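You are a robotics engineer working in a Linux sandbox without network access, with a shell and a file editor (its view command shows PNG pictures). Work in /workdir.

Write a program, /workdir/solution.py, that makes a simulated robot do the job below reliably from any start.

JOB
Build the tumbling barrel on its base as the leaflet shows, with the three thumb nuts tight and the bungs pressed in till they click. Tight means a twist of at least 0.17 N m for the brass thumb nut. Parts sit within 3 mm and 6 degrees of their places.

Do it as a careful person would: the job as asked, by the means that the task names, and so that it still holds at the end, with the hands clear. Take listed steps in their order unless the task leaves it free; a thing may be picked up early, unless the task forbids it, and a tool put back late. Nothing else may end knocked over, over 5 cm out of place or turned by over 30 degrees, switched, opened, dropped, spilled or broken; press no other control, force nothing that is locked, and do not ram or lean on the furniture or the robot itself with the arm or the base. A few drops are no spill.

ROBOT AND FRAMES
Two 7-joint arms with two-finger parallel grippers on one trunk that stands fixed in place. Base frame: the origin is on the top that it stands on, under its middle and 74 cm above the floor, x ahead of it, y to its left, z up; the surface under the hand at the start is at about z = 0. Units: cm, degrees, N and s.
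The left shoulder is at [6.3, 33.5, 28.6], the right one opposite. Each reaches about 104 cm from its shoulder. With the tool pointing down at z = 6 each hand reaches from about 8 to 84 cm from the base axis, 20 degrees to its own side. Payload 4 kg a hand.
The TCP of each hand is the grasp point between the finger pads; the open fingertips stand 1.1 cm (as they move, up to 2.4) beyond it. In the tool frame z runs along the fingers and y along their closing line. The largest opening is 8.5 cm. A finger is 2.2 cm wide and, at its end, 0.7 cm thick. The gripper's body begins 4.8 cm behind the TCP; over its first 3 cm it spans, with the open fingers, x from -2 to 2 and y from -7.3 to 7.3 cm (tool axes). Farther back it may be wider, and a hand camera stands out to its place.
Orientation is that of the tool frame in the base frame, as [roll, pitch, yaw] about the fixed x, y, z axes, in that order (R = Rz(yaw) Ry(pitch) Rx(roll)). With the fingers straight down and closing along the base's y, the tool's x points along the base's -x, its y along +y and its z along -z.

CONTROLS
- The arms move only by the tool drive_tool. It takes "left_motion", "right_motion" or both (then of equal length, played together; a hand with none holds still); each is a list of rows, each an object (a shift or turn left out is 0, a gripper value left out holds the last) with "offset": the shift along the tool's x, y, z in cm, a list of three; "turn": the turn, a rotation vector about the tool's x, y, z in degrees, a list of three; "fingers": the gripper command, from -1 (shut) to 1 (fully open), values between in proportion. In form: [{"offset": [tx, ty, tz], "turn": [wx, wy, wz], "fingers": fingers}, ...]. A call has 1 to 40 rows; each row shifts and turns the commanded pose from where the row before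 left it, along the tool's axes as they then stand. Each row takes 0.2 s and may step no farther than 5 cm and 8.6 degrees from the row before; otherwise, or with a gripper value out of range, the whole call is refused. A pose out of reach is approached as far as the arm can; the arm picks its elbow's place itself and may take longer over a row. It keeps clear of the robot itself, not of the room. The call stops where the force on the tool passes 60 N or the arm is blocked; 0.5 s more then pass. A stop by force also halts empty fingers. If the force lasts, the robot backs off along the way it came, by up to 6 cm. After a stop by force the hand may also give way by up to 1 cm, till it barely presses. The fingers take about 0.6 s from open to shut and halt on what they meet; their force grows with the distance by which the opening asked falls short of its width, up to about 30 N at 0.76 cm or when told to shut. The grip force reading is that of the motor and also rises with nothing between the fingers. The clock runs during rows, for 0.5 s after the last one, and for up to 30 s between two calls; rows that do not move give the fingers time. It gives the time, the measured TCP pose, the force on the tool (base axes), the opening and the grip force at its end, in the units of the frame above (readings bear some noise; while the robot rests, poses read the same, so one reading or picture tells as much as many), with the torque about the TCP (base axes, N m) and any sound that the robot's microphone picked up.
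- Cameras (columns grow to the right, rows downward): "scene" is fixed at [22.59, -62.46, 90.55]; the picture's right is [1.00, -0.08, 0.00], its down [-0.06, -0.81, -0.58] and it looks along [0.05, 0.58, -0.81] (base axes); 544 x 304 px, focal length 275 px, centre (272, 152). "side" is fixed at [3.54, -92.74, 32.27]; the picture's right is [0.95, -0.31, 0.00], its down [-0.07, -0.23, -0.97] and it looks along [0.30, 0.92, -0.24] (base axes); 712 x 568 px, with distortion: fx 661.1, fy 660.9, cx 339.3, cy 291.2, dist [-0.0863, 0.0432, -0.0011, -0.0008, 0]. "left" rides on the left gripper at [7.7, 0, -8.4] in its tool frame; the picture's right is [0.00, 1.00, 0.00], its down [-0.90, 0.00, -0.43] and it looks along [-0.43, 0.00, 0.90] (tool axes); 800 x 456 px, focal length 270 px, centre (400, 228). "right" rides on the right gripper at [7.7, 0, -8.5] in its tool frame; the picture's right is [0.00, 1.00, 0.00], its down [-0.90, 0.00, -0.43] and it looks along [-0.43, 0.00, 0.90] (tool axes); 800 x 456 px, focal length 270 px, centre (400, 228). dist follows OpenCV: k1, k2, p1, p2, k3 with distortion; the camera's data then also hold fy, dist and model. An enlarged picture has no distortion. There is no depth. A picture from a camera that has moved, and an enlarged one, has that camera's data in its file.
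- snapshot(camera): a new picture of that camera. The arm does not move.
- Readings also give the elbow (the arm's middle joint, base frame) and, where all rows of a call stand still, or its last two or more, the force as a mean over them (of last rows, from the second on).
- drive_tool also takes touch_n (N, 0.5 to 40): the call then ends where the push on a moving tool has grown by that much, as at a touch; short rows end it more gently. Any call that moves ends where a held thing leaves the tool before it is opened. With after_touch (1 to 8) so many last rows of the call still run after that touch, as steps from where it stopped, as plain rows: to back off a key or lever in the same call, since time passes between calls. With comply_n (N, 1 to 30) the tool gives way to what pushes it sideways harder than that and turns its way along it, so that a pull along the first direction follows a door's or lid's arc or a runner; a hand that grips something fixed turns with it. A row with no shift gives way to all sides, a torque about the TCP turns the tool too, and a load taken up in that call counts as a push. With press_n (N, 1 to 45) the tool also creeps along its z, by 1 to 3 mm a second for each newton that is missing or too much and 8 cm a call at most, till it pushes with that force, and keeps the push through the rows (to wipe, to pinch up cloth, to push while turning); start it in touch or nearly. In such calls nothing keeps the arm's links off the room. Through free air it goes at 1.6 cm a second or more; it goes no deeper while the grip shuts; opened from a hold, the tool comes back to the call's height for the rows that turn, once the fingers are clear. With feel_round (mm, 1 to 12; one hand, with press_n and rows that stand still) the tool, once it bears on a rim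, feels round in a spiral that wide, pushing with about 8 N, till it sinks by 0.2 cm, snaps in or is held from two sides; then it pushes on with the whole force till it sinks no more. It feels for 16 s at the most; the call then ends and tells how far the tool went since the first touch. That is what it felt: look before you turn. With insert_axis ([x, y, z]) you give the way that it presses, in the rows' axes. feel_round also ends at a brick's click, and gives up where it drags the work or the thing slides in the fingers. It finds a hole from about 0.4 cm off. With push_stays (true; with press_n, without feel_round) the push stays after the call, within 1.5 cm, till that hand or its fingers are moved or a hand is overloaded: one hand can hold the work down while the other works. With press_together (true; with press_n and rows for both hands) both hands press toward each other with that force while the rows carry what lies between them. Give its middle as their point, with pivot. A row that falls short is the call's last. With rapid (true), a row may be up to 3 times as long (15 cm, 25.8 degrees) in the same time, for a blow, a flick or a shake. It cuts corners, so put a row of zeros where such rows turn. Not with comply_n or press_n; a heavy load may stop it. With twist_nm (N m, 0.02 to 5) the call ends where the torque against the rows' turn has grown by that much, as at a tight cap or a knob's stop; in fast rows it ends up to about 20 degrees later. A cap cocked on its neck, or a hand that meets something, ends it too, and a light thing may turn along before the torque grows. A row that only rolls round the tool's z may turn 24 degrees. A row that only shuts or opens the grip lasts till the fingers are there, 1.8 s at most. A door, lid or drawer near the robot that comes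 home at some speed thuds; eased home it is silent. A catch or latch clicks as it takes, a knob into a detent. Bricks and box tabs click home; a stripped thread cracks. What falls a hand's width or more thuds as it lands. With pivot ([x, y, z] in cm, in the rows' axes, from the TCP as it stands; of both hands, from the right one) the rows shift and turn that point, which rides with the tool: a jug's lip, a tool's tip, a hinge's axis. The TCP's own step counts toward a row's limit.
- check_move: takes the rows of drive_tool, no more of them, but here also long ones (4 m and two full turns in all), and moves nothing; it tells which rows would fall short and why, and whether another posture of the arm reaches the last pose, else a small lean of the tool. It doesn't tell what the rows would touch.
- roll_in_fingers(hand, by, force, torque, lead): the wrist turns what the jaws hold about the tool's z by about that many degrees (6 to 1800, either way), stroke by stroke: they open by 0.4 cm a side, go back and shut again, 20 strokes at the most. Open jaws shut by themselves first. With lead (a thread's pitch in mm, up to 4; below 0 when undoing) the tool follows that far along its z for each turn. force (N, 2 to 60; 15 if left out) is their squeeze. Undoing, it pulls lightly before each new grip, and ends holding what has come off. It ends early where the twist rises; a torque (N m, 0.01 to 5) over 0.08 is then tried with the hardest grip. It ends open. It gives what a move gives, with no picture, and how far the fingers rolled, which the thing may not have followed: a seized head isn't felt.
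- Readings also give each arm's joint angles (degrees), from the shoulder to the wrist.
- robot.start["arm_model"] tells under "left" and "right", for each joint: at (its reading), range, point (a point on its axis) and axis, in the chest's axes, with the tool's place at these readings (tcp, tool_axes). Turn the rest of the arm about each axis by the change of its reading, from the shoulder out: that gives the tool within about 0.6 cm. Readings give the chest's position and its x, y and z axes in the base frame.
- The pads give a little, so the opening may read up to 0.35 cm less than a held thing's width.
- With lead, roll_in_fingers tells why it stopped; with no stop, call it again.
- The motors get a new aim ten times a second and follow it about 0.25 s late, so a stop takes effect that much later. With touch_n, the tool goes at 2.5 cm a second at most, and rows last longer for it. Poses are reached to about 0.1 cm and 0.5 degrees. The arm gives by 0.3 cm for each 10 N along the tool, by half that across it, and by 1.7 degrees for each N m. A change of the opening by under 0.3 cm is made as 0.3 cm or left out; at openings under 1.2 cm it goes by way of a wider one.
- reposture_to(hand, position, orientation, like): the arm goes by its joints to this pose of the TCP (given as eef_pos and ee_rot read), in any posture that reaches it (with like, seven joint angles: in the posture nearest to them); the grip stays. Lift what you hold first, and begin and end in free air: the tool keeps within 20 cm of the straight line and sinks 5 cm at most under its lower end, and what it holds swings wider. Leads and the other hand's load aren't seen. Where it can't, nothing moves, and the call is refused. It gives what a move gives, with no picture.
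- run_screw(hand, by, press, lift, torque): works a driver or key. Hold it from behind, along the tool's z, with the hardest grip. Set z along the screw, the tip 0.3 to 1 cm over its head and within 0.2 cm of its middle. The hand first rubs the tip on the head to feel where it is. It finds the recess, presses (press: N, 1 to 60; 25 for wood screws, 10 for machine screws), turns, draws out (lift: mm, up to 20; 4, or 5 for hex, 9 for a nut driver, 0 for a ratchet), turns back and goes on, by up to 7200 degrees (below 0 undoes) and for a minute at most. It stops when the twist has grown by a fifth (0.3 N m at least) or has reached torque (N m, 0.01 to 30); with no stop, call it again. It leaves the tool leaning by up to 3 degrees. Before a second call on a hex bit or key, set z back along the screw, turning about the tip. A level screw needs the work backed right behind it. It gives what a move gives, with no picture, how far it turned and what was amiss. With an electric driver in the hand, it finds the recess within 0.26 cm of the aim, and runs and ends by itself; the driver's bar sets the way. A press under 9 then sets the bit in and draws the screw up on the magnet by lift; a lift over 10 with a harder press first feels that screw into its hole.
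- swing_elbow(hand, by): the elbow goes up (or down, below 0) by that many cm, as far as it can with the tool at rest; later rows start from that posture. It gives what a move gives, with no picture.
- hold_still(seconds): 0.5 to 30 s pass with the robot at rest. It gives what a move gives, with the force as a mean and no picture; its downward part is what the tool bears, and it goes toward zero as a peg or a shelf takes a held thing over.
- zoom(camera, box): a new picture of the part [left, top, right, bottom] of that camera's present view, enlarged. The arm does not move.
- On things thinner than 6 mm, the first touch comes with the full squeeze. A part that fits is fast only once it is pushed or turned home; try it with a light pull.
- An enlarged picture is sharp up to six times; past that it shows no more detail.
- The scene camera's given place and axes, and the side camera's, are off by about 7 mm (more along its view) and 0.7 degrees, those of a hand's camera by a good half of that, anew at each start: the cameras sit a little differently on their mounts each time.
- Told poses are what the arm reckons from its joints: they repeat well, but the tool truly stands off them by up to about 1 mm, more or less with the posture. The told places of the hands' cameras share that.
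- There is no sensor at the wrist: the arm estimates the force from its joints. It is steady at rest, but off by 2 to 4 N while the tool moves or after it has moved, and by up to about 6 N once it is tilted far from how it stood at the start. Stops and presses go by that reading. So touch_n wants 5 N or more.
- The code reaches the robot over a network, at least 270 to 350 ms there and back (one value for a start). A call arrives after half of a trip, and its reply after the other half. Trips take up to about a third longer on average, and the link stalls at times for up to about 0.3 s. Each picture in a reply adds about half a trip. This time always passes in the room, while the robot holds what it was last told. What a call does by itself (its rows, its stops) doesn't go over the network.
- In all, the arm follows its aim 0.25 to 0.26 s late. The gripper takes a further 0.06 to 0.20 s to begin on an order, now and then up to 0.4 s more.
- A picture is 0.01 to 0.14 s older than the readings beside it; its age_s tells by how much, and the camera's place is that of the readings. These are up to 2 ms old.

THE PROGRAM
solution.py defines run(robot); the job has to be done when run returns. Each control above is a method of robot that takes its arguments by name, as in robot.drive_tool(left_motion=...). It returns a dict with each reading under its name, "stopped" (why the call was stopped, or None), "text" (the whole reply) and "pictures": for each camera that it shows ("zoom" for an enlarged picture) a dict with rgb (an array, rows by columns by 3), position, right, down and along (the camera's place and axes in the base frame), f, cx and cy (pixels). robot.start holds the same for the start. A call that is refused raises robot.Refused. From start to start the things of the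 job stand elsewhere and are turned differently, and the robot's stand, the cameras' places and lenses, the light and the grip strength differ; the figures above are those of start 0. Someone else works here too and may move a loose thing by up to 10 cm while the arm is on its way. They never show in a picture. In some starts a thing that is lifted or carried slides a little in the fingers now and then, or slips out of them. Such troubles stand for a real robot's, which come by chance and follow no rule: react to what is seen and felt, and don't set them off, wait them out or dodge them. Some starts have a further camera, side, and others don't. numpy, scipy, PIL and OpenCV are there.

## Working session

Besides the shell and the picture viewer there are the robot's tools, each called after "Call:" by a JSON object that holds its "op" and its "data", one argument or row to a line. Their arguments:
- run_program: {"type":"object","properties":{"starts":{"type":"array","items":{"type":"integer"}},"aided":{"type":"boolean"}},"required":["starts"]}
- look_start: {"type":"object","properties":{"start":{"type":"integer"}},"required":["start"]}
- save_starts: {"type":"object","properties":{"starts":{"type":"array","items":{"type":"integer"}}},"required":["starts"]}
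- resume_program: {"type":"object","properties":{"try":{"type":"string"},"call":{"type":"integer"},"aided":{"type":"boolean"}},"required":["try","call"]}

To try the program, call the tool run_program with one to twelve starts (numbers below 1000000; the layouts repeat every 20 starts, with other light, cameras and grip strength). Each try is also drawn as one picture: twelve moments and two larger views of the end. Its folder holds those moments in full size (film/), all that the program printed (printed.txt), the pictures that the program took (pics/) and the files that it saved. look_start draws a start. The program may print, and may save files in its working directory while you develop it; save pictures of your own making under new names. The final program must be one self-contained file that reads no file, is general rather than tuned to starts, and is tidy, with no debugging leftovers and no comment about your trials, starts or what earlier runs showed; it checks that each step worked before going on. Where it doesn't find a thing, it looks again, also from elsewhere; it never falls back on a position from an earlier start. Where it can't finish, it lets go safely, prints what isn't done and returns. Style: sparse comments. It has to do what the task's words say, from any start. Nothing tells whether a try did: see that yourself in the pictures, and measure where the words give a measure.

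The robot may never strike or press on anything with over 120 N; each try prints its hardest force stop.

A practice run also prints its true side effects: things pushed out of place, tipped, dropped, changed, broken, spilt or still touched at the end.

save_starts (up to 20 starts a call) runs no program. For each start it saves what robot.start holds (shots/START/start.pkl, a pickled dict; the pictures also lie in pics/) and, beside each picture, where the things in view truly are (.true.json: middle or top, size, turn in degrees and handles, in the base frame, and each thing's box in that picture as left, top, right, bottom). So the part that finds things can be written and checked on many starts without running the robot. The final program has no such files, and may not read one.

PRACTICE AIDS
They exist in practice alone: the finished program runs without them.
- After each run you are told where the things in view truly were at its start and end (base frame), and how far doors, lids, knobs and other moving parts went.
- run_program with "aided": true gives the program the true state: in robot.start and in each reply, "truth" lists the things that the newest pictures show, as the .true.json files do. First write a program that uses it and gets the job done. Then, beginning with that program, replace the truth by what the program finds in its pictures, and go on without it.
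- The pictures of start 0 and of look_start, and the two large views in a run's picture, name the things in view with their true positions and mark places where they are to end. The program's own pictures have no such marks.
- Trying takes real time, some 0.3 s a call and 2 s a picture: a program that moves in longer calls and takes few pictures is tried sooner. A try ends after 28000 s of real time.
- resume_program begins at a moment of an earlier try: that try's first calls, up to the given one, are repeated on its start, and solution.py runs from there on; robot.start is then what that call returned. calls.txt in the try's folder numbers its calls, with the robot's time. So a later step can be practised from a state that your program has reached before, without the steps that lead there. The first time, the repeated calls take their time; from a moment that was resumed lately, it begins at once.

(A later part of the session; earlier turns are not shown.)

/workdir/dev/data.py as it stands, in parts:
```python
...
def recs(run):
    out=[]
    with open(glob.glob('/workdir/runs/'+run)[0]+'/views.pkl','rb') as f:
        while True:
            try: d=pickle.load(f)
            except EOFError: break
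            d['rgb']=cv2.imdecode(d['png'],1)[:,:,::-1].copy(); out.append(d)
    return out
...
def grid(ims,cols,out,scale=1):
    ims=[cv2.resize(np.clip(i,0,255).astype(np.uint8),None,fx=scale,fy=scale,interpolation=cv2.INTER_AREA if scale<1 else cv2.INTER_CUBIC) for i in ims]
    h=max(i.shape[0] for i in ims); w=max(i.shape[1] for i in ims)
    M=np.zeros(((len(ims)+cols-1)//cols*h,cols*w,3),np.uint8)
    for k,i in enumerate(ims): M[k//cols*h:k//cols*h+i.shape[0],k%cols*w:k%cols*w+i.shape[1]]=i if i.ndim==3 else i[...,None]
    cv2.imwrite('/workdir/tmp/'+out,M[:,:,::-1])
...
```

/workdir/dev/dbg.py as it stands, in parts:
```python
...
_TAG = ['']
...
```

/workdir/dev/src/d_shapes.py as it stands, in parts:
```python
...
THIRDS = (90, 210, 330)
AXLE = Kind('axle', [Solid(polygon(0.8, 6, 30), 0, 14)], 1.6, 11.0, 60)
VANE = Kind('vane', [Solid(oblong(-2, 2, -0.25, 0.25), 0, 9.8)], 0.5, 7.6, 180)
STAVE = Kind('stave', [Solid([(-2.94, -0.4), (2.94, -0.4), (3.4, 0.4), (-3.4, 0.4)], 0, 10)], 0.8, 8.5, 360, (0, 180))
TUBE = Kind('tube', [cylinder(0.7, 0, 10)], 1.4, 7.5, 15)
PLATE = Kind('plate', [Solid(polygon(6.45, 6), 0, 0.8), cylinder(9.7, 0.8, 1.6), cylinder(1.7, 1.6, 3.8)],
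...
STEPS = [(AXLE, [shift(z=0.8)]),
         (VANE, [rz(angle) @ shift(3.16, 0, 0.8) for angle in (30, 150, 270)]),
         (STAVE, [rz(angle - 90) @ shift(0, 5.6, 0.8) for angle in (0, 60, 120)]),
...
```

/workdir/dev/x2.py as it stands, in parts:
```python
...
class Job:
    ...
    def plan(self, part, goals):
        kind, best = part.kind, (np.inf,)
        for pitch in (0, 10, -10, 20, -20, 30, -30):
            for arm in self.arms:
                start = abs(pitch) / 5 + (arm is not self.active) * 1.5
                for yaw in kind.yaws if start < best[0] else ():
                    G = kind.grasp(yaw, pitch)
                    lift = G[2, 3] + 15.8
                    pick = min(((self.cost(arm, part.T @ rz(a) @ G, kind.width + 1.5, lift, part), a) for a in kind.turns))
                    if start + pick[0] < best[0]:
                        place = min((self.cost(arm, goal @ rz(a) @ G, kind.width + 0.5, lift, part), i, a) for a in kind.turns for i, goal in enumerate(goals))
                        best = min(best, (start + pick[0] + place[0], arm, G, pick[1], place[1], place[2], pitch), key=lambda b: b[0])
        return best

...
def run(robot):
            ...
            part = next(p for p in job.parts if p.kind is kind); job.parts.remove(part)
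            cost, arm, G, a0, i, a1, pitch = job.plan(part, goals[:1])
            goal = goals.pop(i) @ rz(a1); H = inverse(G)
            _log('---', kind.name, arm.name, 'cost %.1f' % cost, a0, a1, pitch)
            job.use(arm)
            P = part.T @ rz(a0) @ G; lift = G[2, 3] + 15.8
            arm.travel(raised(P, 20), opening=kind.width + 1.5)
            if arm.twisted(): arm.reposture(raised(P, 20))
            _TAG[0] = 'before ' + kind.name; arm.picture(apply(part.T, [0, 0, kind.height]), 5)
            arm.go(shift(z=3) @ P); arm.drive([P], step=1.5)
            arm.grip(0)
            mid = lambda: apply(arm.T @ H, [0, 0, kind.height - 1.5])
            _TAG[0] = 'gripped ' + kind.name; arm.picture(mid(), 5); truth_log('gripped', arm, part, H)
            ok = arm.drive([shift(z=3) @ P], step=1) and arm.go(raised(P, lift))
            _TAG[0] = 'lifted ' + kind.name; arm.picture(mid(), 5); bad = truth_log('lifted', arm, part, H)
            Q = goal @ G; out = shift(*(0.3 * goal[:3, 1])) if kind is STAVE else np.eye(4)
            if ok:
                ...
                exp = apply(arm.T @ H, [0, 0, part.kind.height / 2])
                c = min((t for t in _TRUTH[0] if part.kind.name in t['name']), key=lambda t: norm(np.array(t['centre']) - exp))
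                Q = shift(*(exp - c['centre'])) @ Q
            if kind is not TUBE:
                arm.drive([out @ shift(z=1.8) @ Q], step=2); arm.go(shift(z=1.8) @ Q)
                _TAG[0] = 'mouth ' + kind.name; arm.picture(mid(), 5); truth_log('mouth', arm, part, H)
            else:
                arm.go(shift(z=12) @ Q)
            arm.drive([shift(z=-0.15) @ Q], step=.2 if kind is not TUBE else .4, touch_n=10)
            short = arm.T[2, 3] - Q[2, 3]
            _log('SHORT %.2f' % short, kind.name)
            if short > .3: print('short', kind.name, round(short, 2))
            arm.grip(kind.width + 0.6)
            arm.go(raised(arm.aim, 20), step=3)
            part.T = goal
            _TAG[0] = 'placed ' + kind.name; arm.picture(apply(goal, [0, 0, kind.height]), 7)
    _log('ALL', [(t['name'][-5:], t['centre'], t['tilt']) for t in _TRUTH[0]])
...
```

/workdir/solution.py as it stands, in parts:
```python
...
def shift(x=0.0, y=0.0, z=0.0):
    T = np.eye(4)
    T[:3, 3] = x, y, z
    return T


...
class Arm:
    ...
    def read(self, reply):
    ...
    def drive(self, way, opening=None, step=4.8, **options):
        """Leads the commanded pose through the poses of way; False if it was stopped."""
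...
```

```bash
cd /workdir; for s in 40 41 42 43 44 45 46 47 48 49 50 51; do echo "== $s"; grep -E "^---|BAD|SHORT" runs/016_start$s/log.txt | awk '/^---/{h=$0} /BAD/{print h " | " $0} /SHORT/{if($2>0.3) print h " | " $0}' | cut -c1-170; done
```

```text
== 40
--- stave right cost 3.8 0 0 0 | SHORT 0.98 stave
== 41
--- vane right cost 0.8 0 0 0 | SHORT 1.36 vane
--- stave right cost 3.5 0 0 0 | SHORT 1.05 stave
--- stave right cost 2.3 0 0 0 | SHORT 1.82 stave
--- stave right cost 2.1 0 0 0 | SHORT 1.75 stave
== 42
--- vane right cost 1.0 180 0 0 | SHORT 1.25 vane
--- stave right cost 2.3 0 0 0 | SHORT 1.41 stave
--- stave right cost 4.1 0 0 0 | TRUTH carried stave off [-0.04  0.01  0.51] tilt 0 yaw 150.0 [28.5, -70.1, 20.2] BAD
--- stave right cost 4.1 0 0 0 | TRUTH after stave off [-0.04  0.01  0.51] tilt 0 yaw 150.0 [28.5, -70.1, 20.2] BAD
--- stave right cost 4.1 0 0 0 | TRUTH mouth stave off [-0.09  0.1   0.43] tilt 0 yaw 150.0 [28.7, -69.9, 7.6] BAD
== 43
--- vane right cost 0.7 0 180 0 | TRUTH carried vane off [-0.06 -0.04  0.38] tilt 1 yaw 150.0 [28.8, -8.3, 20.4] BAD
--- vane right cost 0.7 0 180 0 | TRUTH after vane off [-0.06 -0.04  0.38] tilt 1 yaw 150.0 [28.8, -8.3, 20.4] BAD
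--- vane right cost 0.7 0 180 0 | TRUTH mouth vane off [-0.07 -0.07  0.42] tilt 1 yaw 150.0 [28.9, -8.4, 7.5] BAD
--- vane right cost 0.7 0 180 0 | SHORT 1.42 vane
--- vane right cost 0.7 0 180 0 | TRUTH carried vane off [0.02 0.04 0.57] tilt 0 yaw -90.0 [31.6, -13.2, 20.1] BAD
--- vane right cost 0.7 0 180 0 | TRUTH after vane off [0.02 0.04 0.57] tilt 0 yaw -90.0 [31.6, -13.2, 20.1] BAD
--- vane right cost 0.7 0 180 0 | TRUTH mouth vane off [0.04 0.04 0.62] tilt 0 yaw -90.0 [31.5, -13.2, 7.5] BAD
--- stave right cost 2.3 0 0 0 | TRUTH carried stave off [ 7.43  0.49 19.08] tilt 92 yaw -143.0 [37.8, -2.7, 1.7] BAD
--- stave right cost 2.3 0 0 0 | TRUTH after stave off [ 7.43  0.49 19.08] tilt 90 yaw -143.0 [37.8, -2.7, 1.7] BAD
--- stave right cost 2.7 0 0 0 | TRUTH mouth stave off [-0.18  0.03 -0.1 ] tilt 2 yaw -30.0 [34.4, -5.1, 7.9] BAD
--- stave right cost 2.7 0 0 0 | SHORT 0.94 stave
--- stave right cost 2.1 0 0 0 | TRUTH carried stave off [ 0.01 -0.12  0.39] tilt 0 yaw -150.0 [34.5, -15.0, 20.3] BAD
--- stave right cost 2.1 0 0 0 | TRUTH after stave off [ 0.01 -0.12  0.39] tilt 0 yaw -150.0 [34.5, -15.0, 20.3] BAD
--- stave right cost 2.1 0 0 0 | TRUTH mouth stave off [-0.08  0.04  0.75] tilt 1 yaw -150.0 [34.5, -15.0, 7.2] BAD
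--- stave right cost 2.1 0 0 0 | SHORT 0.39 stave
--- tube right cost 1.1 135 180 0 | TRUTH lifted tube off [-0.15  0.11  2.11] tilt 1 yaw -90.0 [31.5, 24.3, 18.7] BAD
--- tube right cost 1.1 135 180 0 | TRUTH carried tube off [-6.    1.23 15.02] tilt 0 yaw 12.0 [31.5, -1.5, 5.8] BAD
--- tube right cost 1.1 135 180 0 | TRUTH after tube off [-6.    1.23 15.02] tilt 0 yaw 12.0 [31.5, -1.5, 5.8] BAD
== 44
--- vane right cost 1.1 0 180 0 | SHORT 1.21 vane
--- stave left cost 4.0 0 0 0 | SHORT 1.88 stave
--- stave left cost 5.4 0 0 0 | SHORT 1.88 stave
--- stave right cost 4.7 0 0 0 | TRUTH mouth stave off [-1.31 -0.04 -3.31] tilt 72 yaw 148.0 [27.8, -29.3, 11.0] BAD
--- stave right cost 4.7 0 0 0 | SHORT 1.67 stave
--- stave right cost 2.1 0 0 0 | TRUTH mouth stave off [ 1.12 -2.86  4.43] tilt 1 yaw -101.0 [35.3, -26.9, 5.8] BAD
--- stave right cost 2.1 0 0 0 | SHORT 4.19 stave
--- tube left cost 2.9 240 0 0 | SHORT 9.89 tube
--- tube right cost 2.6 135 0 0 | SHORT 0.72 tube
== 45
== 46
== 47
--- stave right cost 3.4 0 0 0 | TRUTH lifted stave off [ 0.01 -0.02  0.74] tilt 1 yaw -90.0 [42.4, -2.0, 20.1] BAD
--- stave right cost 3.4 0 0 0 | TRUTH carried stave off [ 0.02 -0.    0.76] tilt 1 yaw -30.0 [39.3, -14.9, 20.1] BAD
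--- stave right cost 3.4 0 0 0 | TRUTH after stave off [ 0.02 -0.    0.76] tilt 1 yaw -30.0 [39.3, -14.9, 20.1] BAD
--- stave right cost 3.4 0 0 0 | TRUTH mouth stave off [-0.02  0.02  0.64] tilt 1 yaw -30.0 [39.2, -15.1, 7.7] BAD
== 48
--- vane right cost 0.7 0 180 0 | TRUTH carried vane off [ 5.45 -0.99 15.03] tilt 0 yaw -150.0 [34.3, -8.4, 5.7] BAD
--- vane right cost 0.7 0 180 0 | TRUTH after vane off [ 5.45 -0.99 15.03] tilt 0 yaw -150.0 [34.3, -8.4, 5.7] BAD
--- vane right cost 0.7 0 180 0 | TRUTH lifted vane off [0.08 0.08 5.23] tilt 2 yaw -90.0 [21.6, 17.5, 5.5] BAD
--- vane right cost 0.7 0 180 0 | TRUTH after vane off [0.08 0.08 5.23] tilt 2 yaw -90.0 [21.6, 17.5, 5.5] BAD
--- stave left cost 3.9 0 0 0 | SHORT 1.97 stave
--- stave left cost 4.4 0 0 0 | SHORT 0.36 stave
--- stave right cost 3.8 0 0 0 | TRUTH lifted stave off [-0.11  0.02  0.4 ] tilt 0 yaw -90.0 [25.6, 7.9, 20.5] BAD
--- stave right cost 3.8 0 0 0 | TRUTH carried stave off [-0.11 -0.02  0.28] tilt 1 yaw 150.0 [28.6, -15.0, 20.4] BAD
--- stave right cost 3.8 0 0 0 | TRUTH after stave off [-0.11 -0.02  0.28] tilt 1 yaw 150.0 [28.6, -15.0, 20.4] BAD
--- stave right cost 3.8 0 0 0 | SHORT 1.90 stave
== 49
--- vane right cost 0.7 0 0 0 | SHORT 1.30 vane
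--- stave right cost 4.7 0 0 0 | SHORT 1.07 stave
== 50
--- axle left cost 1.5 180 240 0 | TRUTH lifted axle off [0.08 0.05 1.75] tilt 0 yaw -90.0 [43.9, 22.4, 21.1] BAD
--- axle left cost 1.5 180 240 0 | TRUTH carried axle off [0.05 0.03 1.68] tilt 0 yaw -120.0 [36.4, -5.1, 21.1] BAD
--- axle left cost 1.5 180 240 0 | TRUTH after axle off [0.05 0.03 1.68] tilt 0 yaw -120.0 [36.4, -5.1, 21.1] BAD
--- axle left cost 1.5 180 240 0 | TRUTH mouth axle off [0.04 0.03 1.73] tilt 0 yaw -120.0 [36.5, -5.0, 9.6] BAD
== 51
--- stave left cost 2.4 0 0 0 | SHORT 1.17 stave
```

```bash
cd /workdir; show(){ awk -v n=$2 '/^---/{k++} k==n' runs/016_start$1/log.txt | cut -c1-250; }; grep -n -E "^---|SHORT" runs/016_start41/log.txt | head -12; show 41 4; echo; show 49 2;
```

```text
1:--- axle right cost 1.5 240 300 0
17:SHORT 0.04 axle
20:--- vane right cost 0.7 0 0 0
35:SHORT 0.01 vane
38:--- vane right cost 0.7 0 180 0
53:SHORT -0.07 vane
56:--- vane right cost 0.8 0 0 0
71:SHORT 1.36 vane
74:--- stave right cost 2.4 0 0 0
90:SHORT 0.00 stave
93:--- stave right cost 3.3 0 0 0
108:SHORT -0.09 stave
--- vane right cost 0.8 0 0 0
  #56 89 r drive 17  [26.48 -2.34 19.98] [179.8   0.1  90.1] F [ 1.8 -0.3  0.7] op 1.99 q [ 58  15   2 110  -1  54  35] 
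  #58 91 r drive 2  [26.51 -2.43 13.64] [179.9   0.1  89.9] F [1.3 1.3 1.2] op 1.99 q [ 57  22   2 116  -1  43  35] 
  #59 92 r drive 2  [26.51 -2.37 10.54] [179.9   0.1  90. ] F [0.8 0.3 0.6] op 1.99 q [ 58  25   3 118  -2  37  36] 
  #60 94 r drive 1  [26.51 -2.37 10.57] [179.9   0.   90. ] F [0.6 0.4 0.7] op 0.48 q [ 58  25   3 118  -2  37  36] 
TRUTH gripped vane off [-0.13 -0.02 -0.06] tilt 0 yaw -90.0 [26.5, -2.5, 5.5] 
  #62 96 r drive 3  [26.53 -2.39 13.64] [179.8   0.   90. ] F [ 0.3  0.6 -1.2] op 0.48 q [ 58  22   3 116  -1  43  35] 
  #63 97 r drive 3  [26.51 -2.45 25.91] [179.8   0.   90. ] F [1.6 2.  0.1] op 0.48 q [ 58  11   2 103   0  66  34] 
TRUTH lifted vane off [-0.15 -0.03 -0.02] tilt 0 yaw -90.0 [26.5, -2.6, 20.8] 
  #65 103 r drive 25  [ 36.47 -33.12  25.76] [179.8  -0.2 -90.3] F [0.9 2.2 0.6] op 0.48 q [ 33   3  35 114  -2  64 -88] 
TRUTH carried vane off [-0.24  0.05 -0.07] tilt 0 yaw 90.0 [36.4, -32.9, 20.7] 
  #67 106 r drive 7  [ 36.39 -33.1   12.56] [179.8  -0.2 -90.3] F [0.5 2.3 1.6] op 0.48 q [ 30  18  37 128 -18  38 -70] 
  #68 107 r drive 1  [ 36.39 -33.1   12.55] [179.8  -0.2 -90.2] F [0.3 2.3 1.5] op 0.48 q [ 30  18  37 128 -18  38 -70] 
TRUTH mouth vane off [-0.22 -0.03 -0.08] tilt 0 yaw 90.0 [36.4, -32.9, 7.5] 
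  #70 109 r drive 10 {'touch_n': 10} [ 36.49 -33.13  12.19] [179.7   0.  -90.2] F [0.8 2.8 1.8] op 0.48 q [ 29  19  37 128 -19  38 -69] ["stopped in row 6 (right hand): the force on the tool changed by as much as was asked; the commanded pose now lie
SHORT 1.36 vane
  #71 110 r drive 1  [ 36.44 -33.11  12.19] [-180.    -0.1  -90.2] F [1.  2.5 1. ] op 1.08 q [ 29  19  37 129 -19  37 -69] 
  #72 112 r drive 3  [ 36.35 -33.15  20.06] [-179.9    0.   -90.2] F [ 0.4  0.8 -0.3] op 1.08 q [ 36   8  41 122  -7  52 -81] 

--- vane right cost 0.7 0 0 0
  #21 42 r drive 21  [30.54  2.54 19.92] [179.9  -0.1  89.9] F [-1.  -1.4  0.8] op 1.91 q [ 36  26 -27  98  13  60  22] 
  #23 44 r drive 2  [30.52  2.51 13.58] [180.    0.   89.9] F [ 0.6 -0.2  0.9] op 1.91 q [ 38  31 -24 103  16  49  20] 
  #24 45 r drive 2  [30.46  2.54 10.55] [180.   -0.1  89.9] F [-0.7 -0.2  2.2] op 1.91 q [ 39  34 -23 105  18  44  18] 
  #25 46 r drive 1  [30.48  2.5  10.55] [179.9  -0.1  89.9] F [-0.1  0.7  2. ] op 0.48 q [ 39  34 -23 106  18  44  18] 
TRUTH gripped vane off [-0.01  0.01 -0.08] tilt 0 yaw -91.0 [30.5, 2.5, 5.5] 
  #27 48 r drive 3  [30.51  2.48 13.56] [180.   -0.1  89.9] F [ 3.1  0.6 -1.4] op 0.48 q [ 38  31 -25 104  16  49  19] 
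  #28 49 r drive 3  [30.53  2.49 25.86] [179.9  -0.1  89.8] F [-0.1 -0.4  0.5] op 0.48 q [ 35  22 -28  92  11  69  24] 
TRUTH lifted vane off [ 0.   -0.14 -0.07] tilt 0 yaw -90.0 [30.4, 2.5, 20.8] 
  #30 52 r drive 9  [ 34.24 -23.37  25.76] [-179.9    0.2   29.8] F [-0.1  2.2 -0.6] op 0.48 q [  9   3 -10 114   0  64  11] 
TRUTH carried vane off [ 0.02 -0.07 -0.07] tilt 0 yaw -150.0 [34.2, -23.3, 20.7] 
  #32 55 r drive 7  [ 34.27 -23.4   12.49] [-179.8    0.1   30. ] F [-1.1 -0.4  1.3] op 0.48 q [ 11  16  -9 128   4  36   7] 
  #33 56 r drive 1  [ 34.27 -23.42  12.54] [-179.9    0.1   30. ] F [-0.4 -0.6  1.1] op 0.48 q [ 11  16  -9 128   4  36   7] 
TRUTH mouth vane off [-0.04 -0.04 -0.09] tilt 0 yaw -150.0 [34.2, -23.4, 7.5] 
  #35 58 r drive 10 {'touch_n': 10} [ 34.2  -23.43  12.13] [-179.8    0.2   30. ] F [0.7 0.7 0.8] op 0.48 q [ 11  17  -9 128   4  35   7] ["stopped in row 6 (right hand): the force on the tool changed by as much as was asked; the commanded pose now l
SHORT 1.30 vane
  #36 60 r drive 1  [ 34.21 -23.42  12.13] [-179.8    0.2   30. ] F [0.9 0.8 0. ] op 1.08 q [ 11  17  -9 128   4  35   7] 
  #37 62 r drive 3  [ 34.22 -23.36  19.98] [-179.9    0.1   30. ] F [ 0.5 -0.3 -0.8] op 1.08 q [ 10   7 -10 121   2  52  10] 
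```

```bash
cd /workdir; show(){ awk -v n=$2 '/^---/{k++} k==n' runs/016_start$1/log.txt | cut -c1-300; };  show 48 3; show 48 4; echo; show 43 5; show 43 12
```

```text
--- vane right cost 0.7 0 180 0
  #38 58 r drive 9  [25.9  17.54 19.99] [-179.9    0.1   90.1] F [-0.7 -0.2 -1.6] op 1.98 q [ 58  38 -19  74  12  70  12] 
  #40 60 r drive 2  [25.94 17.5  13.6 ] [-179.9    0.1   90.1] F [-1.1 -0.1 -0.5] op 1.98 q [ 58  42 -18  80  14  61  11] 
  #41 61 r drive 2  [25.89 17.49 10.59] [-179.9    0.2   90. ] F [-0.6  0.4  0.1] op 1.98 q [ 58  44 -18  82  15  57  10] 
  #42 63 r drive 1  [25.91 17.5  10.6 ] [-179.9    0.1   90. ] F [-0.6  0.4  0.1] op 0.48 q [ 58  44 -18  82  15  56  10] 
TRUTH gripped vane off [ 0.01  0.1  -0.03] tilt 0 yaw -90.0 [26.0, 17.5, 5.5] 
  #44 65 r drive 3  [25.94 17.54 13.64] [-179.9    0.1   90. ] F [-1.3 -0.1 -1.5] op 0.48 q [ 58  42 -18  80  14  61  11] 
  #45 66 r drive 3  [26.02 17.5  25.82] [-179.9    0.1   90. ] F [-0.2 -1.2 -2.1] op 0.48 q [ 58  36 -20  67  12  79  14] 
TRUTH lifted vane off [ 0.01  0.09 -0.01] tilt 0 yaw -90.0 [26.1, 17.5, 20.7] 
  #47 70 r drive 17  [28.97 -7.22 25.88] [-179.6    0.3  -24.4] F [-1.4 -0.2 -1.1] op 0.0 q [ 51   8   3 107  -1  64 -71] ['heard: thud', 'stopped in row 16 (right hand): the held thing left the tool; the commanded pose is now the measured one']
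TRUTH carried vane off [ 5.45 -0.99 15.03] tilt 0 yaw -150.0 [34.3, -8.4, 5.7] BAD
  #49 74 r hold_ 0 {'seconds': 2} [28.97 -7.23 25.87] [-179.6    0.3  -24.4] F [-1.3 -0.6 -0.3] op 0.0 q [ 51   8   3 107  -1  64 -71] 
TRUTH after vane off [ 5.45 -0.99 15.03] tilt 0 yaw -150.0 [34.3, -8.4, 5.7] BAD
ALL [('stave', [21.5, 8.0, 5.6], 0), ('stave', [25.5, 8.0, 5.6], 0), ('stave', [29.5, 8.0, 5.6], 0), ('stave', [33.5, 8.0, 5.6], 0), ('stave', [37.5, 8.0, 5.6], 0), ('stave', [41.5, 8.0, 5.6], 0), (' vane', [21.5, 17.5, 5.5], 0), (' vane', [28.5, -9.7, 2.5], 90), (' vane', [34.3, -8.4, 5.7], 0), (' 
--- vane right cost 0.7 0 180 0
  #51 78 r drive 16  [21.45 17.46 19.99] [-179.9    0.3   89.9] F [-0.6 -0.1 -0.7] op 1.98 q [ 60  37 -22  78  14  69   6] 
  #53 80 r drive 2  [21.44 17.52 13.65] [-179.8    0.3   89.8] F [-0.4 -0.5 -1.1] op 1.98 q [ 61  41 -21  83  16  60   5] 
  #54 81 r drive 2  [21.46 17.48 10.6 ] [-179.9    0.3   89.8] F [-1.1  0.2  0. ] op 1.98 q [ 61  43 -20  85  17  55   4] 
  #55 83 r drive 1  [21.45 17.45 10.7 ] [-180.     0.    90.2] F [-0.4 -0.5  0.2] op 0.48 q [ 61  43 -20  85  17  55   4] 
TRUTH gripped vane off [0.05 0.05 0.07] tilt 0 yaw -90.0 [21.5, 17.5, 5.5] 
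  #57 84 r drive 3  [21.5  17.48 13.63] [179.9   0.   90.1] F [-1.5 -0.2 -0.9] op 0.0 q [ 61  41 -21  83  16  59   5] 
  #58 85 r drive 3  [21.5  17.42 15.86] [179.9   0.   90.2] F [-1.2  0.3 -1.7] op 0.0 q [ 60  39 -22  82  15  62   5] ['stopped in row 1 (right hand): the held thing left the tool; the commanded pose is now the measured one']
TRUTH lifted vane off [0.08 0.08 5.23] tilt 2 yaw -90.0 [21.6, 17.5, 5.5] BAD
  #60 89 r hold_ 0 {'seconds': 2} [21.5  17.43 15.86] [179.9   0.1  90.2] F [-1.2 -0.5 -1.6] op 0.0 q [ 60  39 -22  82  15  62   5] 
TRUTH after vane off [0.08 0.08 5.23] tilt 2 yaw -90.0 [21.6, 17.5, 5.5] BAD
ALL [('stave', [21.5, 8.0, 5.6], 0), ('stave', [25.5, 8.0, 5.6], 0), ('stave', [29.5, 8.0, 5.6], 0), ('stave', [33.5, 8.0, 5.6], 0), ('stave', [37.5, 8.0, 5.6], 0), ('stave', [41.5, 8.0, 5.6], 0), (' vane', [21.6, 17.5, 5.5], 2), (' vane', [28.5, -9.7, 2.5], 90), (' vane', [34.3, -8.4, 5.7], 0), (' 

--- stave right cost 2.3 0 0 0
  #81 122 r drive 7  [41.56  7.99 19.99] [-179.8    0.1   89.9] F [ 0.3 -1.7 -1.6] op 2.27 q [ 38  38 -19  74  12  70  32] 
  #83 124 r drive 2  [41.56  7.9  14.51] [-179.8    0.1   89.9] F [ 1.   1.9 -2.1] op 2.27 q [ 38  41 -18  79  14  62  31] 
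  #84 125 r drive 2  [41.57  7.98 11.45] [-179.8    0.1   89.8] F [ 0.5  0.2 -1.2] op 2.27 q [ 39  44 -18  81  14  58  30] 
  #85 126 r drive 1  [41.57  7.96 11.48] [-179.8    0.    89.9] F [ 0.5  0.2 -1.1] op 0.8 q [ 39  44 -18  81  14  58  30] 
TRUTH gripped stave off [ 0.04 -0.05 -0.05] tilt 0 yaw -90.0 [41.5, 8.0, 5.6] 
  #87 128 r drive 3  [41.49  7.9  14.54] [-179.8    0.1   89.9] F [-1.4 -1.  -2.9] op 0.8 q [ 38  41 -18  79  14  62  31] 
  #88 130 r drive 3  [41.54  7.89 26.8 ] [-179.8    0.    89.9] F [ 2.1 -0.7 -2.4] op 0.8 q [ 38  35 -20  66  11  80  33] 
TRUTH lifted stave off [ 0.01  0.08 -0.03] tilt 0 yaw -90.0 [41.6, 7.9, 20.9] 
  #90 132 r drive 6  [ 37.37 -10.13  26.71] [-179.8    0.    89.8] F [ 1.9 -0.6 -2.3] op 0.0 q [ 19  15 -21  98   6  68  48] ['heard: thud', 'stopped in row 6 (right hand): the held thing left the tool; the commanded pose is now the measured one']
TRUTH carried stave off [ 7.43  0.49 19.08] tilt 92 yaw -143.0 [37.8, -2.7, 1.7] BAD
  #92 136 r hold_ 0 {'seconds': 2} [ 37.38 -10.12  26.7 ] [-179.8    0.1   89.9] F [ 1.9 -0.4 -2.3] op 0.0 q [ 19  15 -21  98   6  68  48] 
TRUTH after stave off [ 7.43  0.49 19.08] tilt 90 yaw -143.0 [37.8, -2.7, 1.7] BAD
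ALL [('stave', [21.5, 8.0, 5.6], 0), ('stave', [25.5, 8.0, 5.6], 0), ('stave', [29.5, 8.0, 5.6], 0), ('stave', [33.5, 8.0, 5.6], 0), ('stave', [37.5, 8.0, 5.6], 0), ('stave', [37.8, -2.7, 1.7], 90), (' vane', [31.5, -13.2, 5.7], 0), (' vane', [19.9, -6.9, 0.8], 95), (' vane', [34.4, -8.6, 5.7], 3), 
--- tube right cost 1.1 135 180 0
  #211 328 r drive 8  [31.33 24.34 19.99] [-179.8   -0.1  135.1] F [ 1.6 -1.1 -3.3] op 2.87 q [ 54  53 -35  50  27  84  56] 
  #213 330 r drive 2  [31.4  24.38 13.57] [-179.9   -0.1  135. ] F [ 1.4  1.  -0.7] op 2.87 q [ 53  56 -34  56  28  75  54] 
  #214 331 r drive 2  [31.38 24.3  10.47] [-179.7   -0.1  135. ] F [0.6 0.5 0.7] op 2.87 q [ 53  58 -33  58  29  71  53] 
  #215 333 r drive 1  [31.42 24.36 10.53] [-179.9   -0.2  135. ] F [0.5 0.5 0.1] op 1.36 q [ 53  58 -33  58  29  71  53] 
TRUTH gripped tube off [-0.12  0.02 -0.  ] tilt 0 yaw -90.0 [31.5, 24.3, 5.6] 
  #217 335 r drive 3  [31.41 24.35 13.5 ] [-179.8   -0.2  135. ] F [ 0.8  1.7 -2. ] op 1.36 q [ 53  56 -34  56  28  75  54] 
  #218 336 r drive 3  [31.36 24.34 25.74] [-179.7   -0.2  135.1] F [ 2.   0.6 -3.4] op 1.36 q [ 56  52 -34  41  26  93  58] 
TRUTH lifted tube off [-0.15  0.11  2.11] tilt 1 yaw -90.0 [31.5, 24.3, 18.7] BAD
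  #220 339 r drive 15  [30.93  4.55 25.76] [-179.8   -0.1   84.4] F [ 1.6 -2.  -3. ] op 0.0 q [ 36  25 -29  88  12  71  17] ['stopped in row 7 (right hand): the held thing left the tool; the commanded pose is now the measured one']
TRUTH carried tube off [-6.    1.23 15.02] tilt 0 yaw 12.0 [31.5, -1.5, 5.8] BAD
  #222 342 r hold_ 0 {'seconds': 2} [30.94  4.55 25.76] [-179.8    0.    84.5] F [ 1.4 -2.  -2.9] op 0.0 q [ 36  25 -29  88  12  71  17] 
TRUTH after tube off [-6.    1.23 15.02] tilt 0 yaw 12.0 [31.5, -1.5, 5.8] BAD
ALL [('stave', [34.3, -14.9, 5.8], 0), ('stave', [28.7, -14.8, 5.8], 0), ('stave', [25.9, -10.1, 5.8], 0), ('stave', [28.8, -5.1, 5.8], 0), ('stave', [34.4, -5.2, 5.8], 0), ('stave', [38.3, -1.7, 1.1], 89), (' vane', [31.5, -13.2, 5.7], 0), (' vane', [19.9, -6.9, 0.8], 95), (' vane', [34.4, -8.6, 5.
```

```bash
cd /workdir; cat > tmp/v1.py <<'E'
import sys; sys.path.insert(0,'/workdir/dev')
from data import *
R=recs('016_start43')
print([(i,r['tag']) for i,r in enumerate(R)][:40])
sel=[0,2,4,5,6,8,10,11]
grid([R[i]['rgb'] for i in sel],2,'a.png',0.9)
E
python3 tmp/v1.py
```

```text
[(0, 'before axle'), (1, 'gripped axle'), (2, 'lifted axle'), (3, 'carried axle'), (4, 'mouth axle'), (5, 'placed axle'), (6, 'before vane'), (7, 'gripped vane'), (8, 'lifted vane'), (9, 'carried vane'), (10, 'mouth vane'), (11, 'placed vane'), (12, 'before vane'), (13, 'gripped vane'), (14, 'lifted vane'), (15, 'carried vane'), (16, 'carried vane'), (17, 'slid vane'), (18, 'mouth vane'), (19, 'placed vane'), (20, 'before vane'), (21, 'gripped vane'), (22, 'lifted vane'), (23, 'carried vane'), (24, 'carried vane'), (25, 'slid vane'), (26, 'mouth vane'), (27, 'placed vane'), (28, 'before stave'), (29, 'gripped stave'), (30, 'lifted stave'), (31, 'carried stave'), (32, 'carried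 stave'), (33, 'before stave'), (34, 'gripped stave'), (35, 'lifted stave'), (36, 'carried stave'), (37, 'mouth stave'), (38, 'placed stave'), (39, 'before stave')]
```

View /workdir/tmp/a.png

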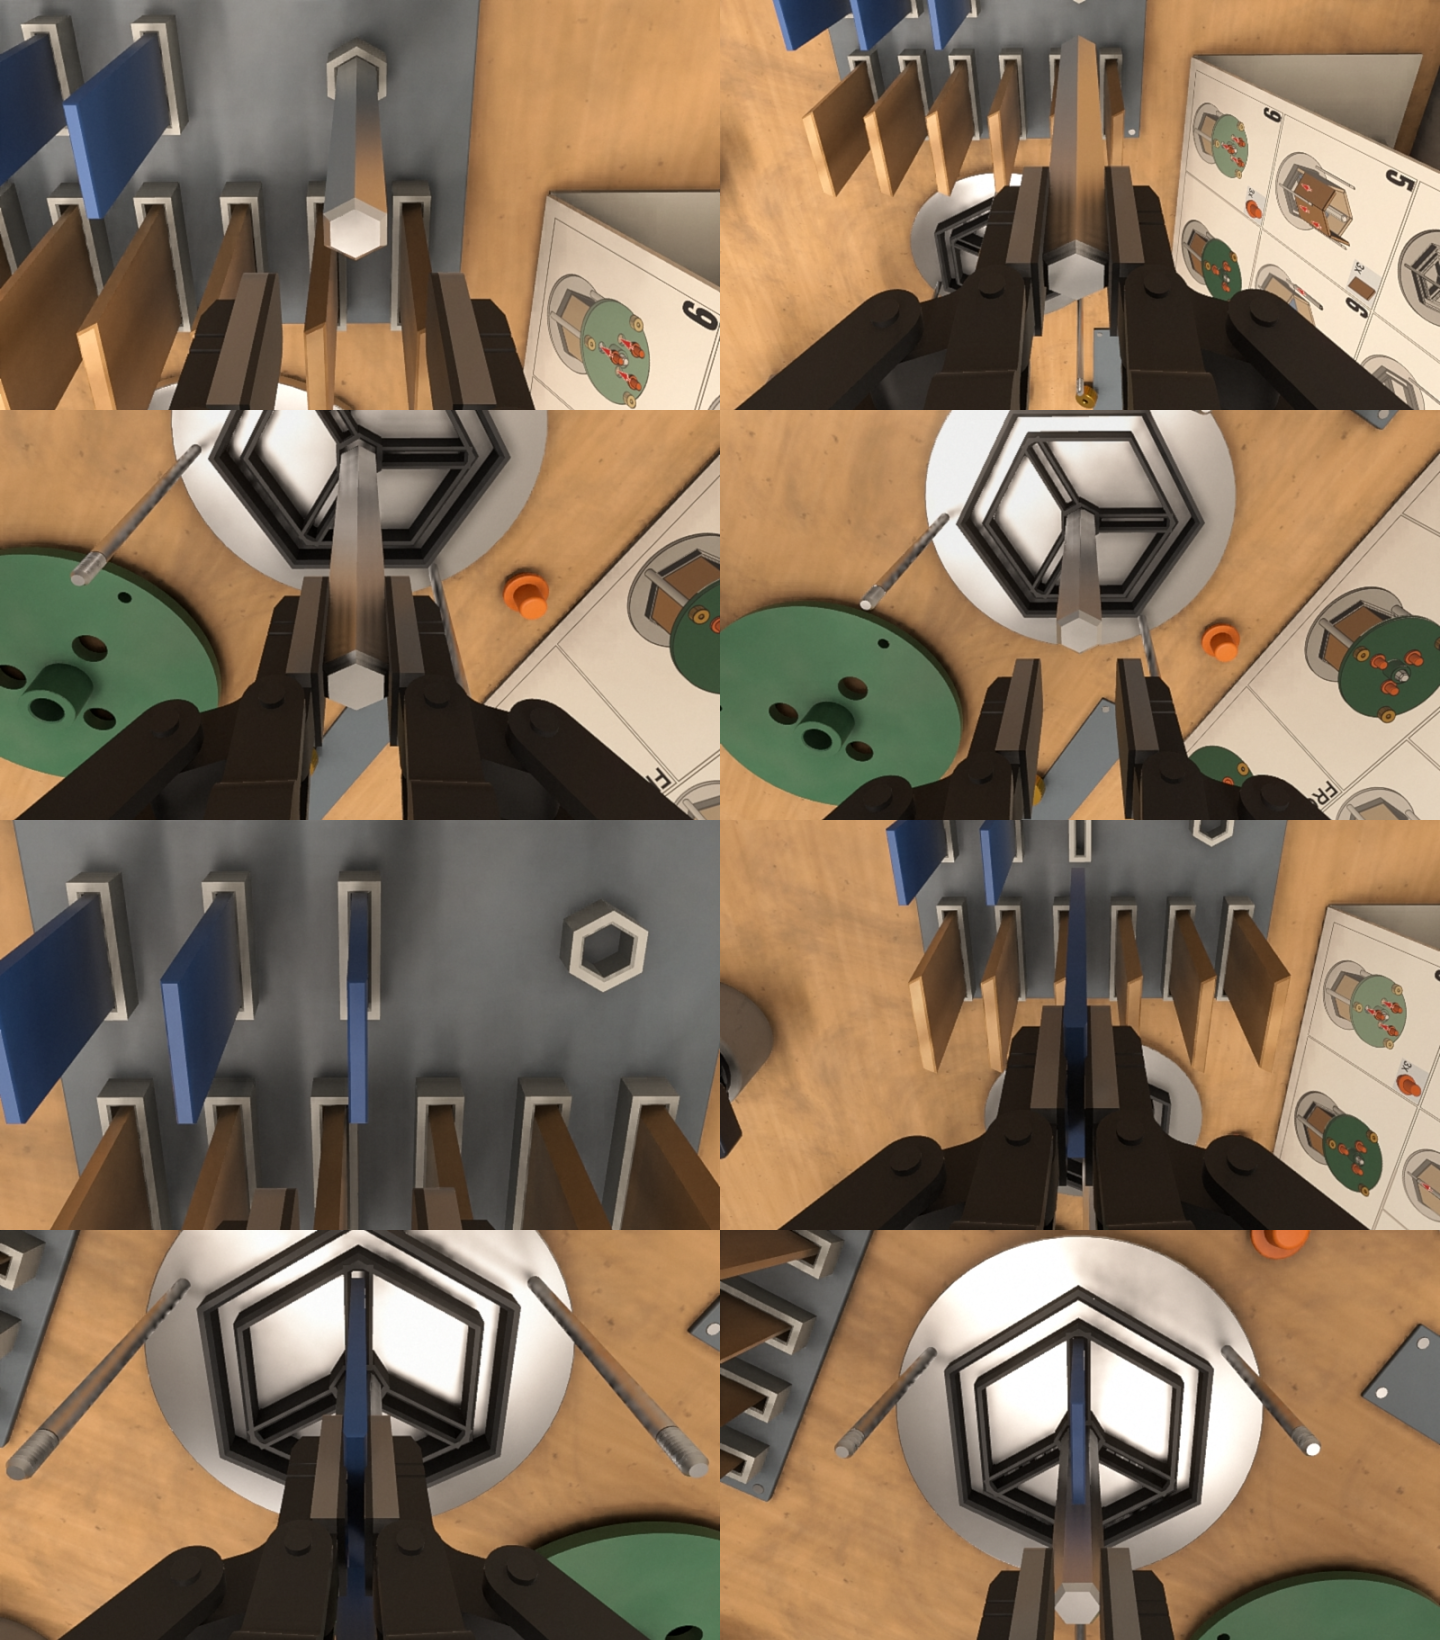

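```bash
cd /workdir; cat > tmp/v1.py <<'E'
import sys; sys.path.insert(0,'/workdir/dev')
from data import *
R=recs('016_start43')
print([(i,r['tag']) for i,r in enumerate(R)][40:])
sel=[32,35,37,len(R)-1,len(R)-3,len(R)-6,len(R)-4,len(R)-7]
grid([R[i]['rgb'] for i in sel],2,'a.png',0.9)
E
python3 tmp/v1.py
```

```text
[(40, 'gripped stave'), (41, 'lifted stave'), (42, 'carried stave'), (43, 'mouth stave'), (44, 'placed stave'), (45, 'before stave'), (46, 'gripped stave'), (47, 'lifted stave'), (48, 'carried stave'), (49, 'mouth stave'), (50, 'placed stave'), (51, 'before stave'), (52, 'gripped stave'), (53, 'lifted stave'), (54, 'carried stave'), (55, 'mouth stave'), (56, 'placed stave'), (57, 'before stave'), (58, 'gripped stave'), (59, 'lifted stave'), (60, 'carried stave'), (61, 'carried stave'), (62, 'slid stave'), (63, 'mouth stave'), (64, 'placed stave'), (65, 'before tube'), (66, 'gripped tube'), (67, 'lifted tube'), (68, 'carried tube'), (69, 'placed tube'), (70, 'before tube'), (71, 'gripped tube'), (72, 'lifted tube'), (73, 'carried tube'), (74, 'carried tube'), (75, 'before tube'), (76, 'gripped tube'), (77, 'lifted tube'), (78, 'carried tube'), (79, 'placed tube')]
```

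View /workdir/tmp/a.png

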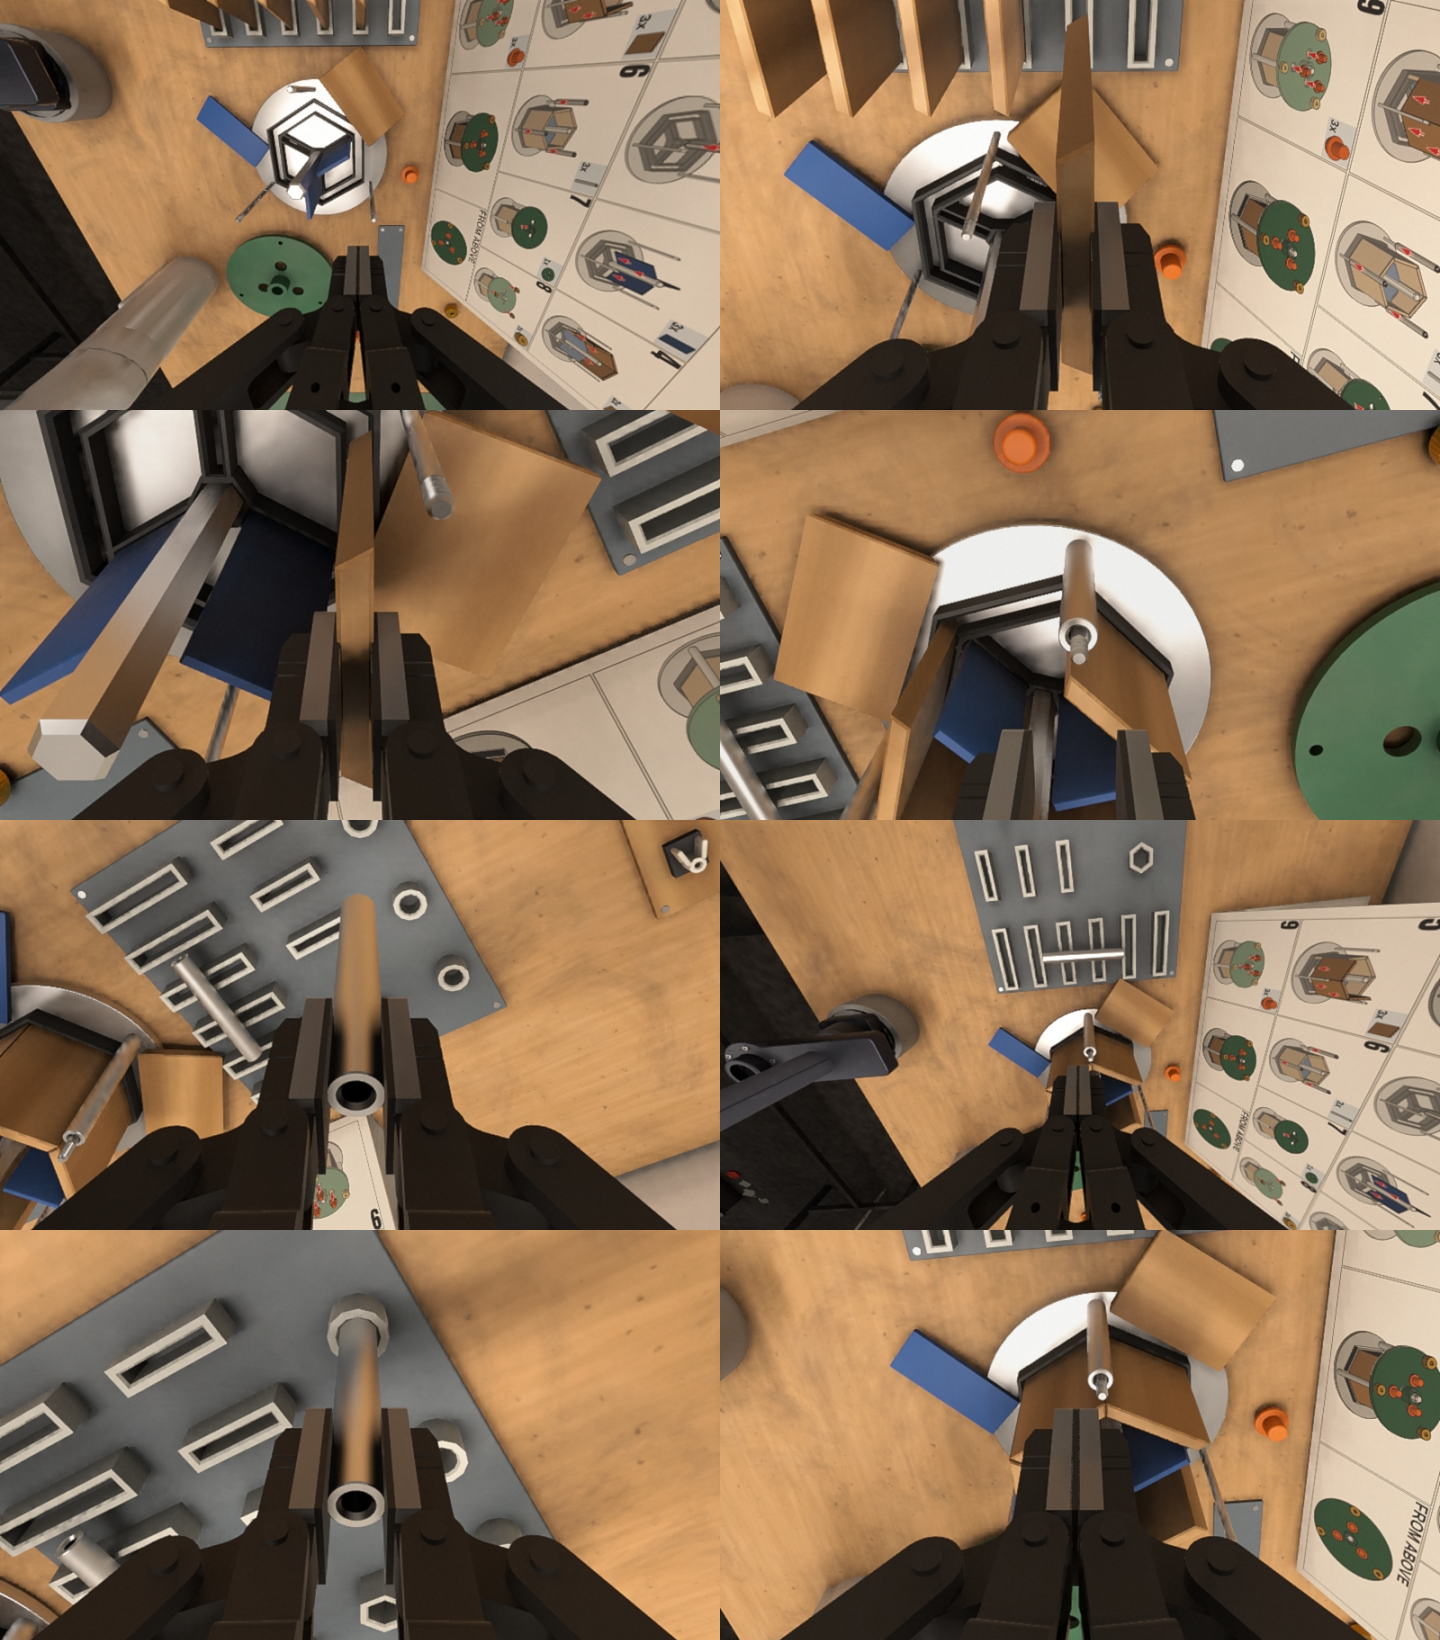

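```bash
cd /workdir; sed -i 's/0, 14)\], 1.6, 11.0, 60)/0, 14)], 1.6, 8.5, 60)/; s/0, 9.8)\], 0.5, 7.6, 180)/0, 9.8)], 0.5, 6.0, 180)/; s/0, 10)\], 1.4, 7.5, 15)/0, 10)], 1.4, 5.2, 15)/; s/shift(3.16, 0, 0.8)/shift(3.25, 0, 0.8)/' dev/src/d_shapes.py
python3 - <<'E'
s=open('/workdir/dev/x2.py').read()
s=s.replace("arm.drive([shift(z=-0.15) @ Q], step=.2 if kind is not TUBE else .4, touch_n=10)","arm.drive([shift(z=-0.15) @ Q], step=.2 if kind is not TUBE else .4, touch_n=16)")
s=s.replace("(arm is not self.active) * 1.5","(arm is not self.active) * 3.5")
s=s.replace("            _TAG[0] = 'before ' + kind.name;","            _TAG[0] = 'before ' + kind.name;")
open('/workdir/dev/x2.py','w').write(s)
E
cat dev/src/*.py dev/dbg.py dev/x2.py > solution.py; grep -n "^AXLE\|^VANE\|^TUBE" solution.py; ls runs/016_start43; tail -3 runs/016_start43/printed.txt; head -5 runs/016_start43/calls.txt | cut -c1-200
```

```text
311:AXLE = Kind('axle', [Solid(polygon(0.8, 6, 30), 0, 14)], 1.6, 8.5, 60)
312:VANE = Kind('vane', [Solid(oblong(-2, 2, -0.25, 0.25), 0, 9.8)], 0.5, 6.0, 180)
314:TUBE = Kind('tube', [cylinder(0.7, 0, 10)], 1.4, 5.2, 15)
calls.txt
film
film.png
log.txt
pics
printed.txt
solution.py
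views.pkl
trouble stave True True 0.8
short stave 0.39
trouble tube False True 0.0
1 7.4 s drive_tool
2 11.0 s drive_tool
3 11.3 s zoom
4 12.7 s drive_tool
5 14.2 s drive_tool
```

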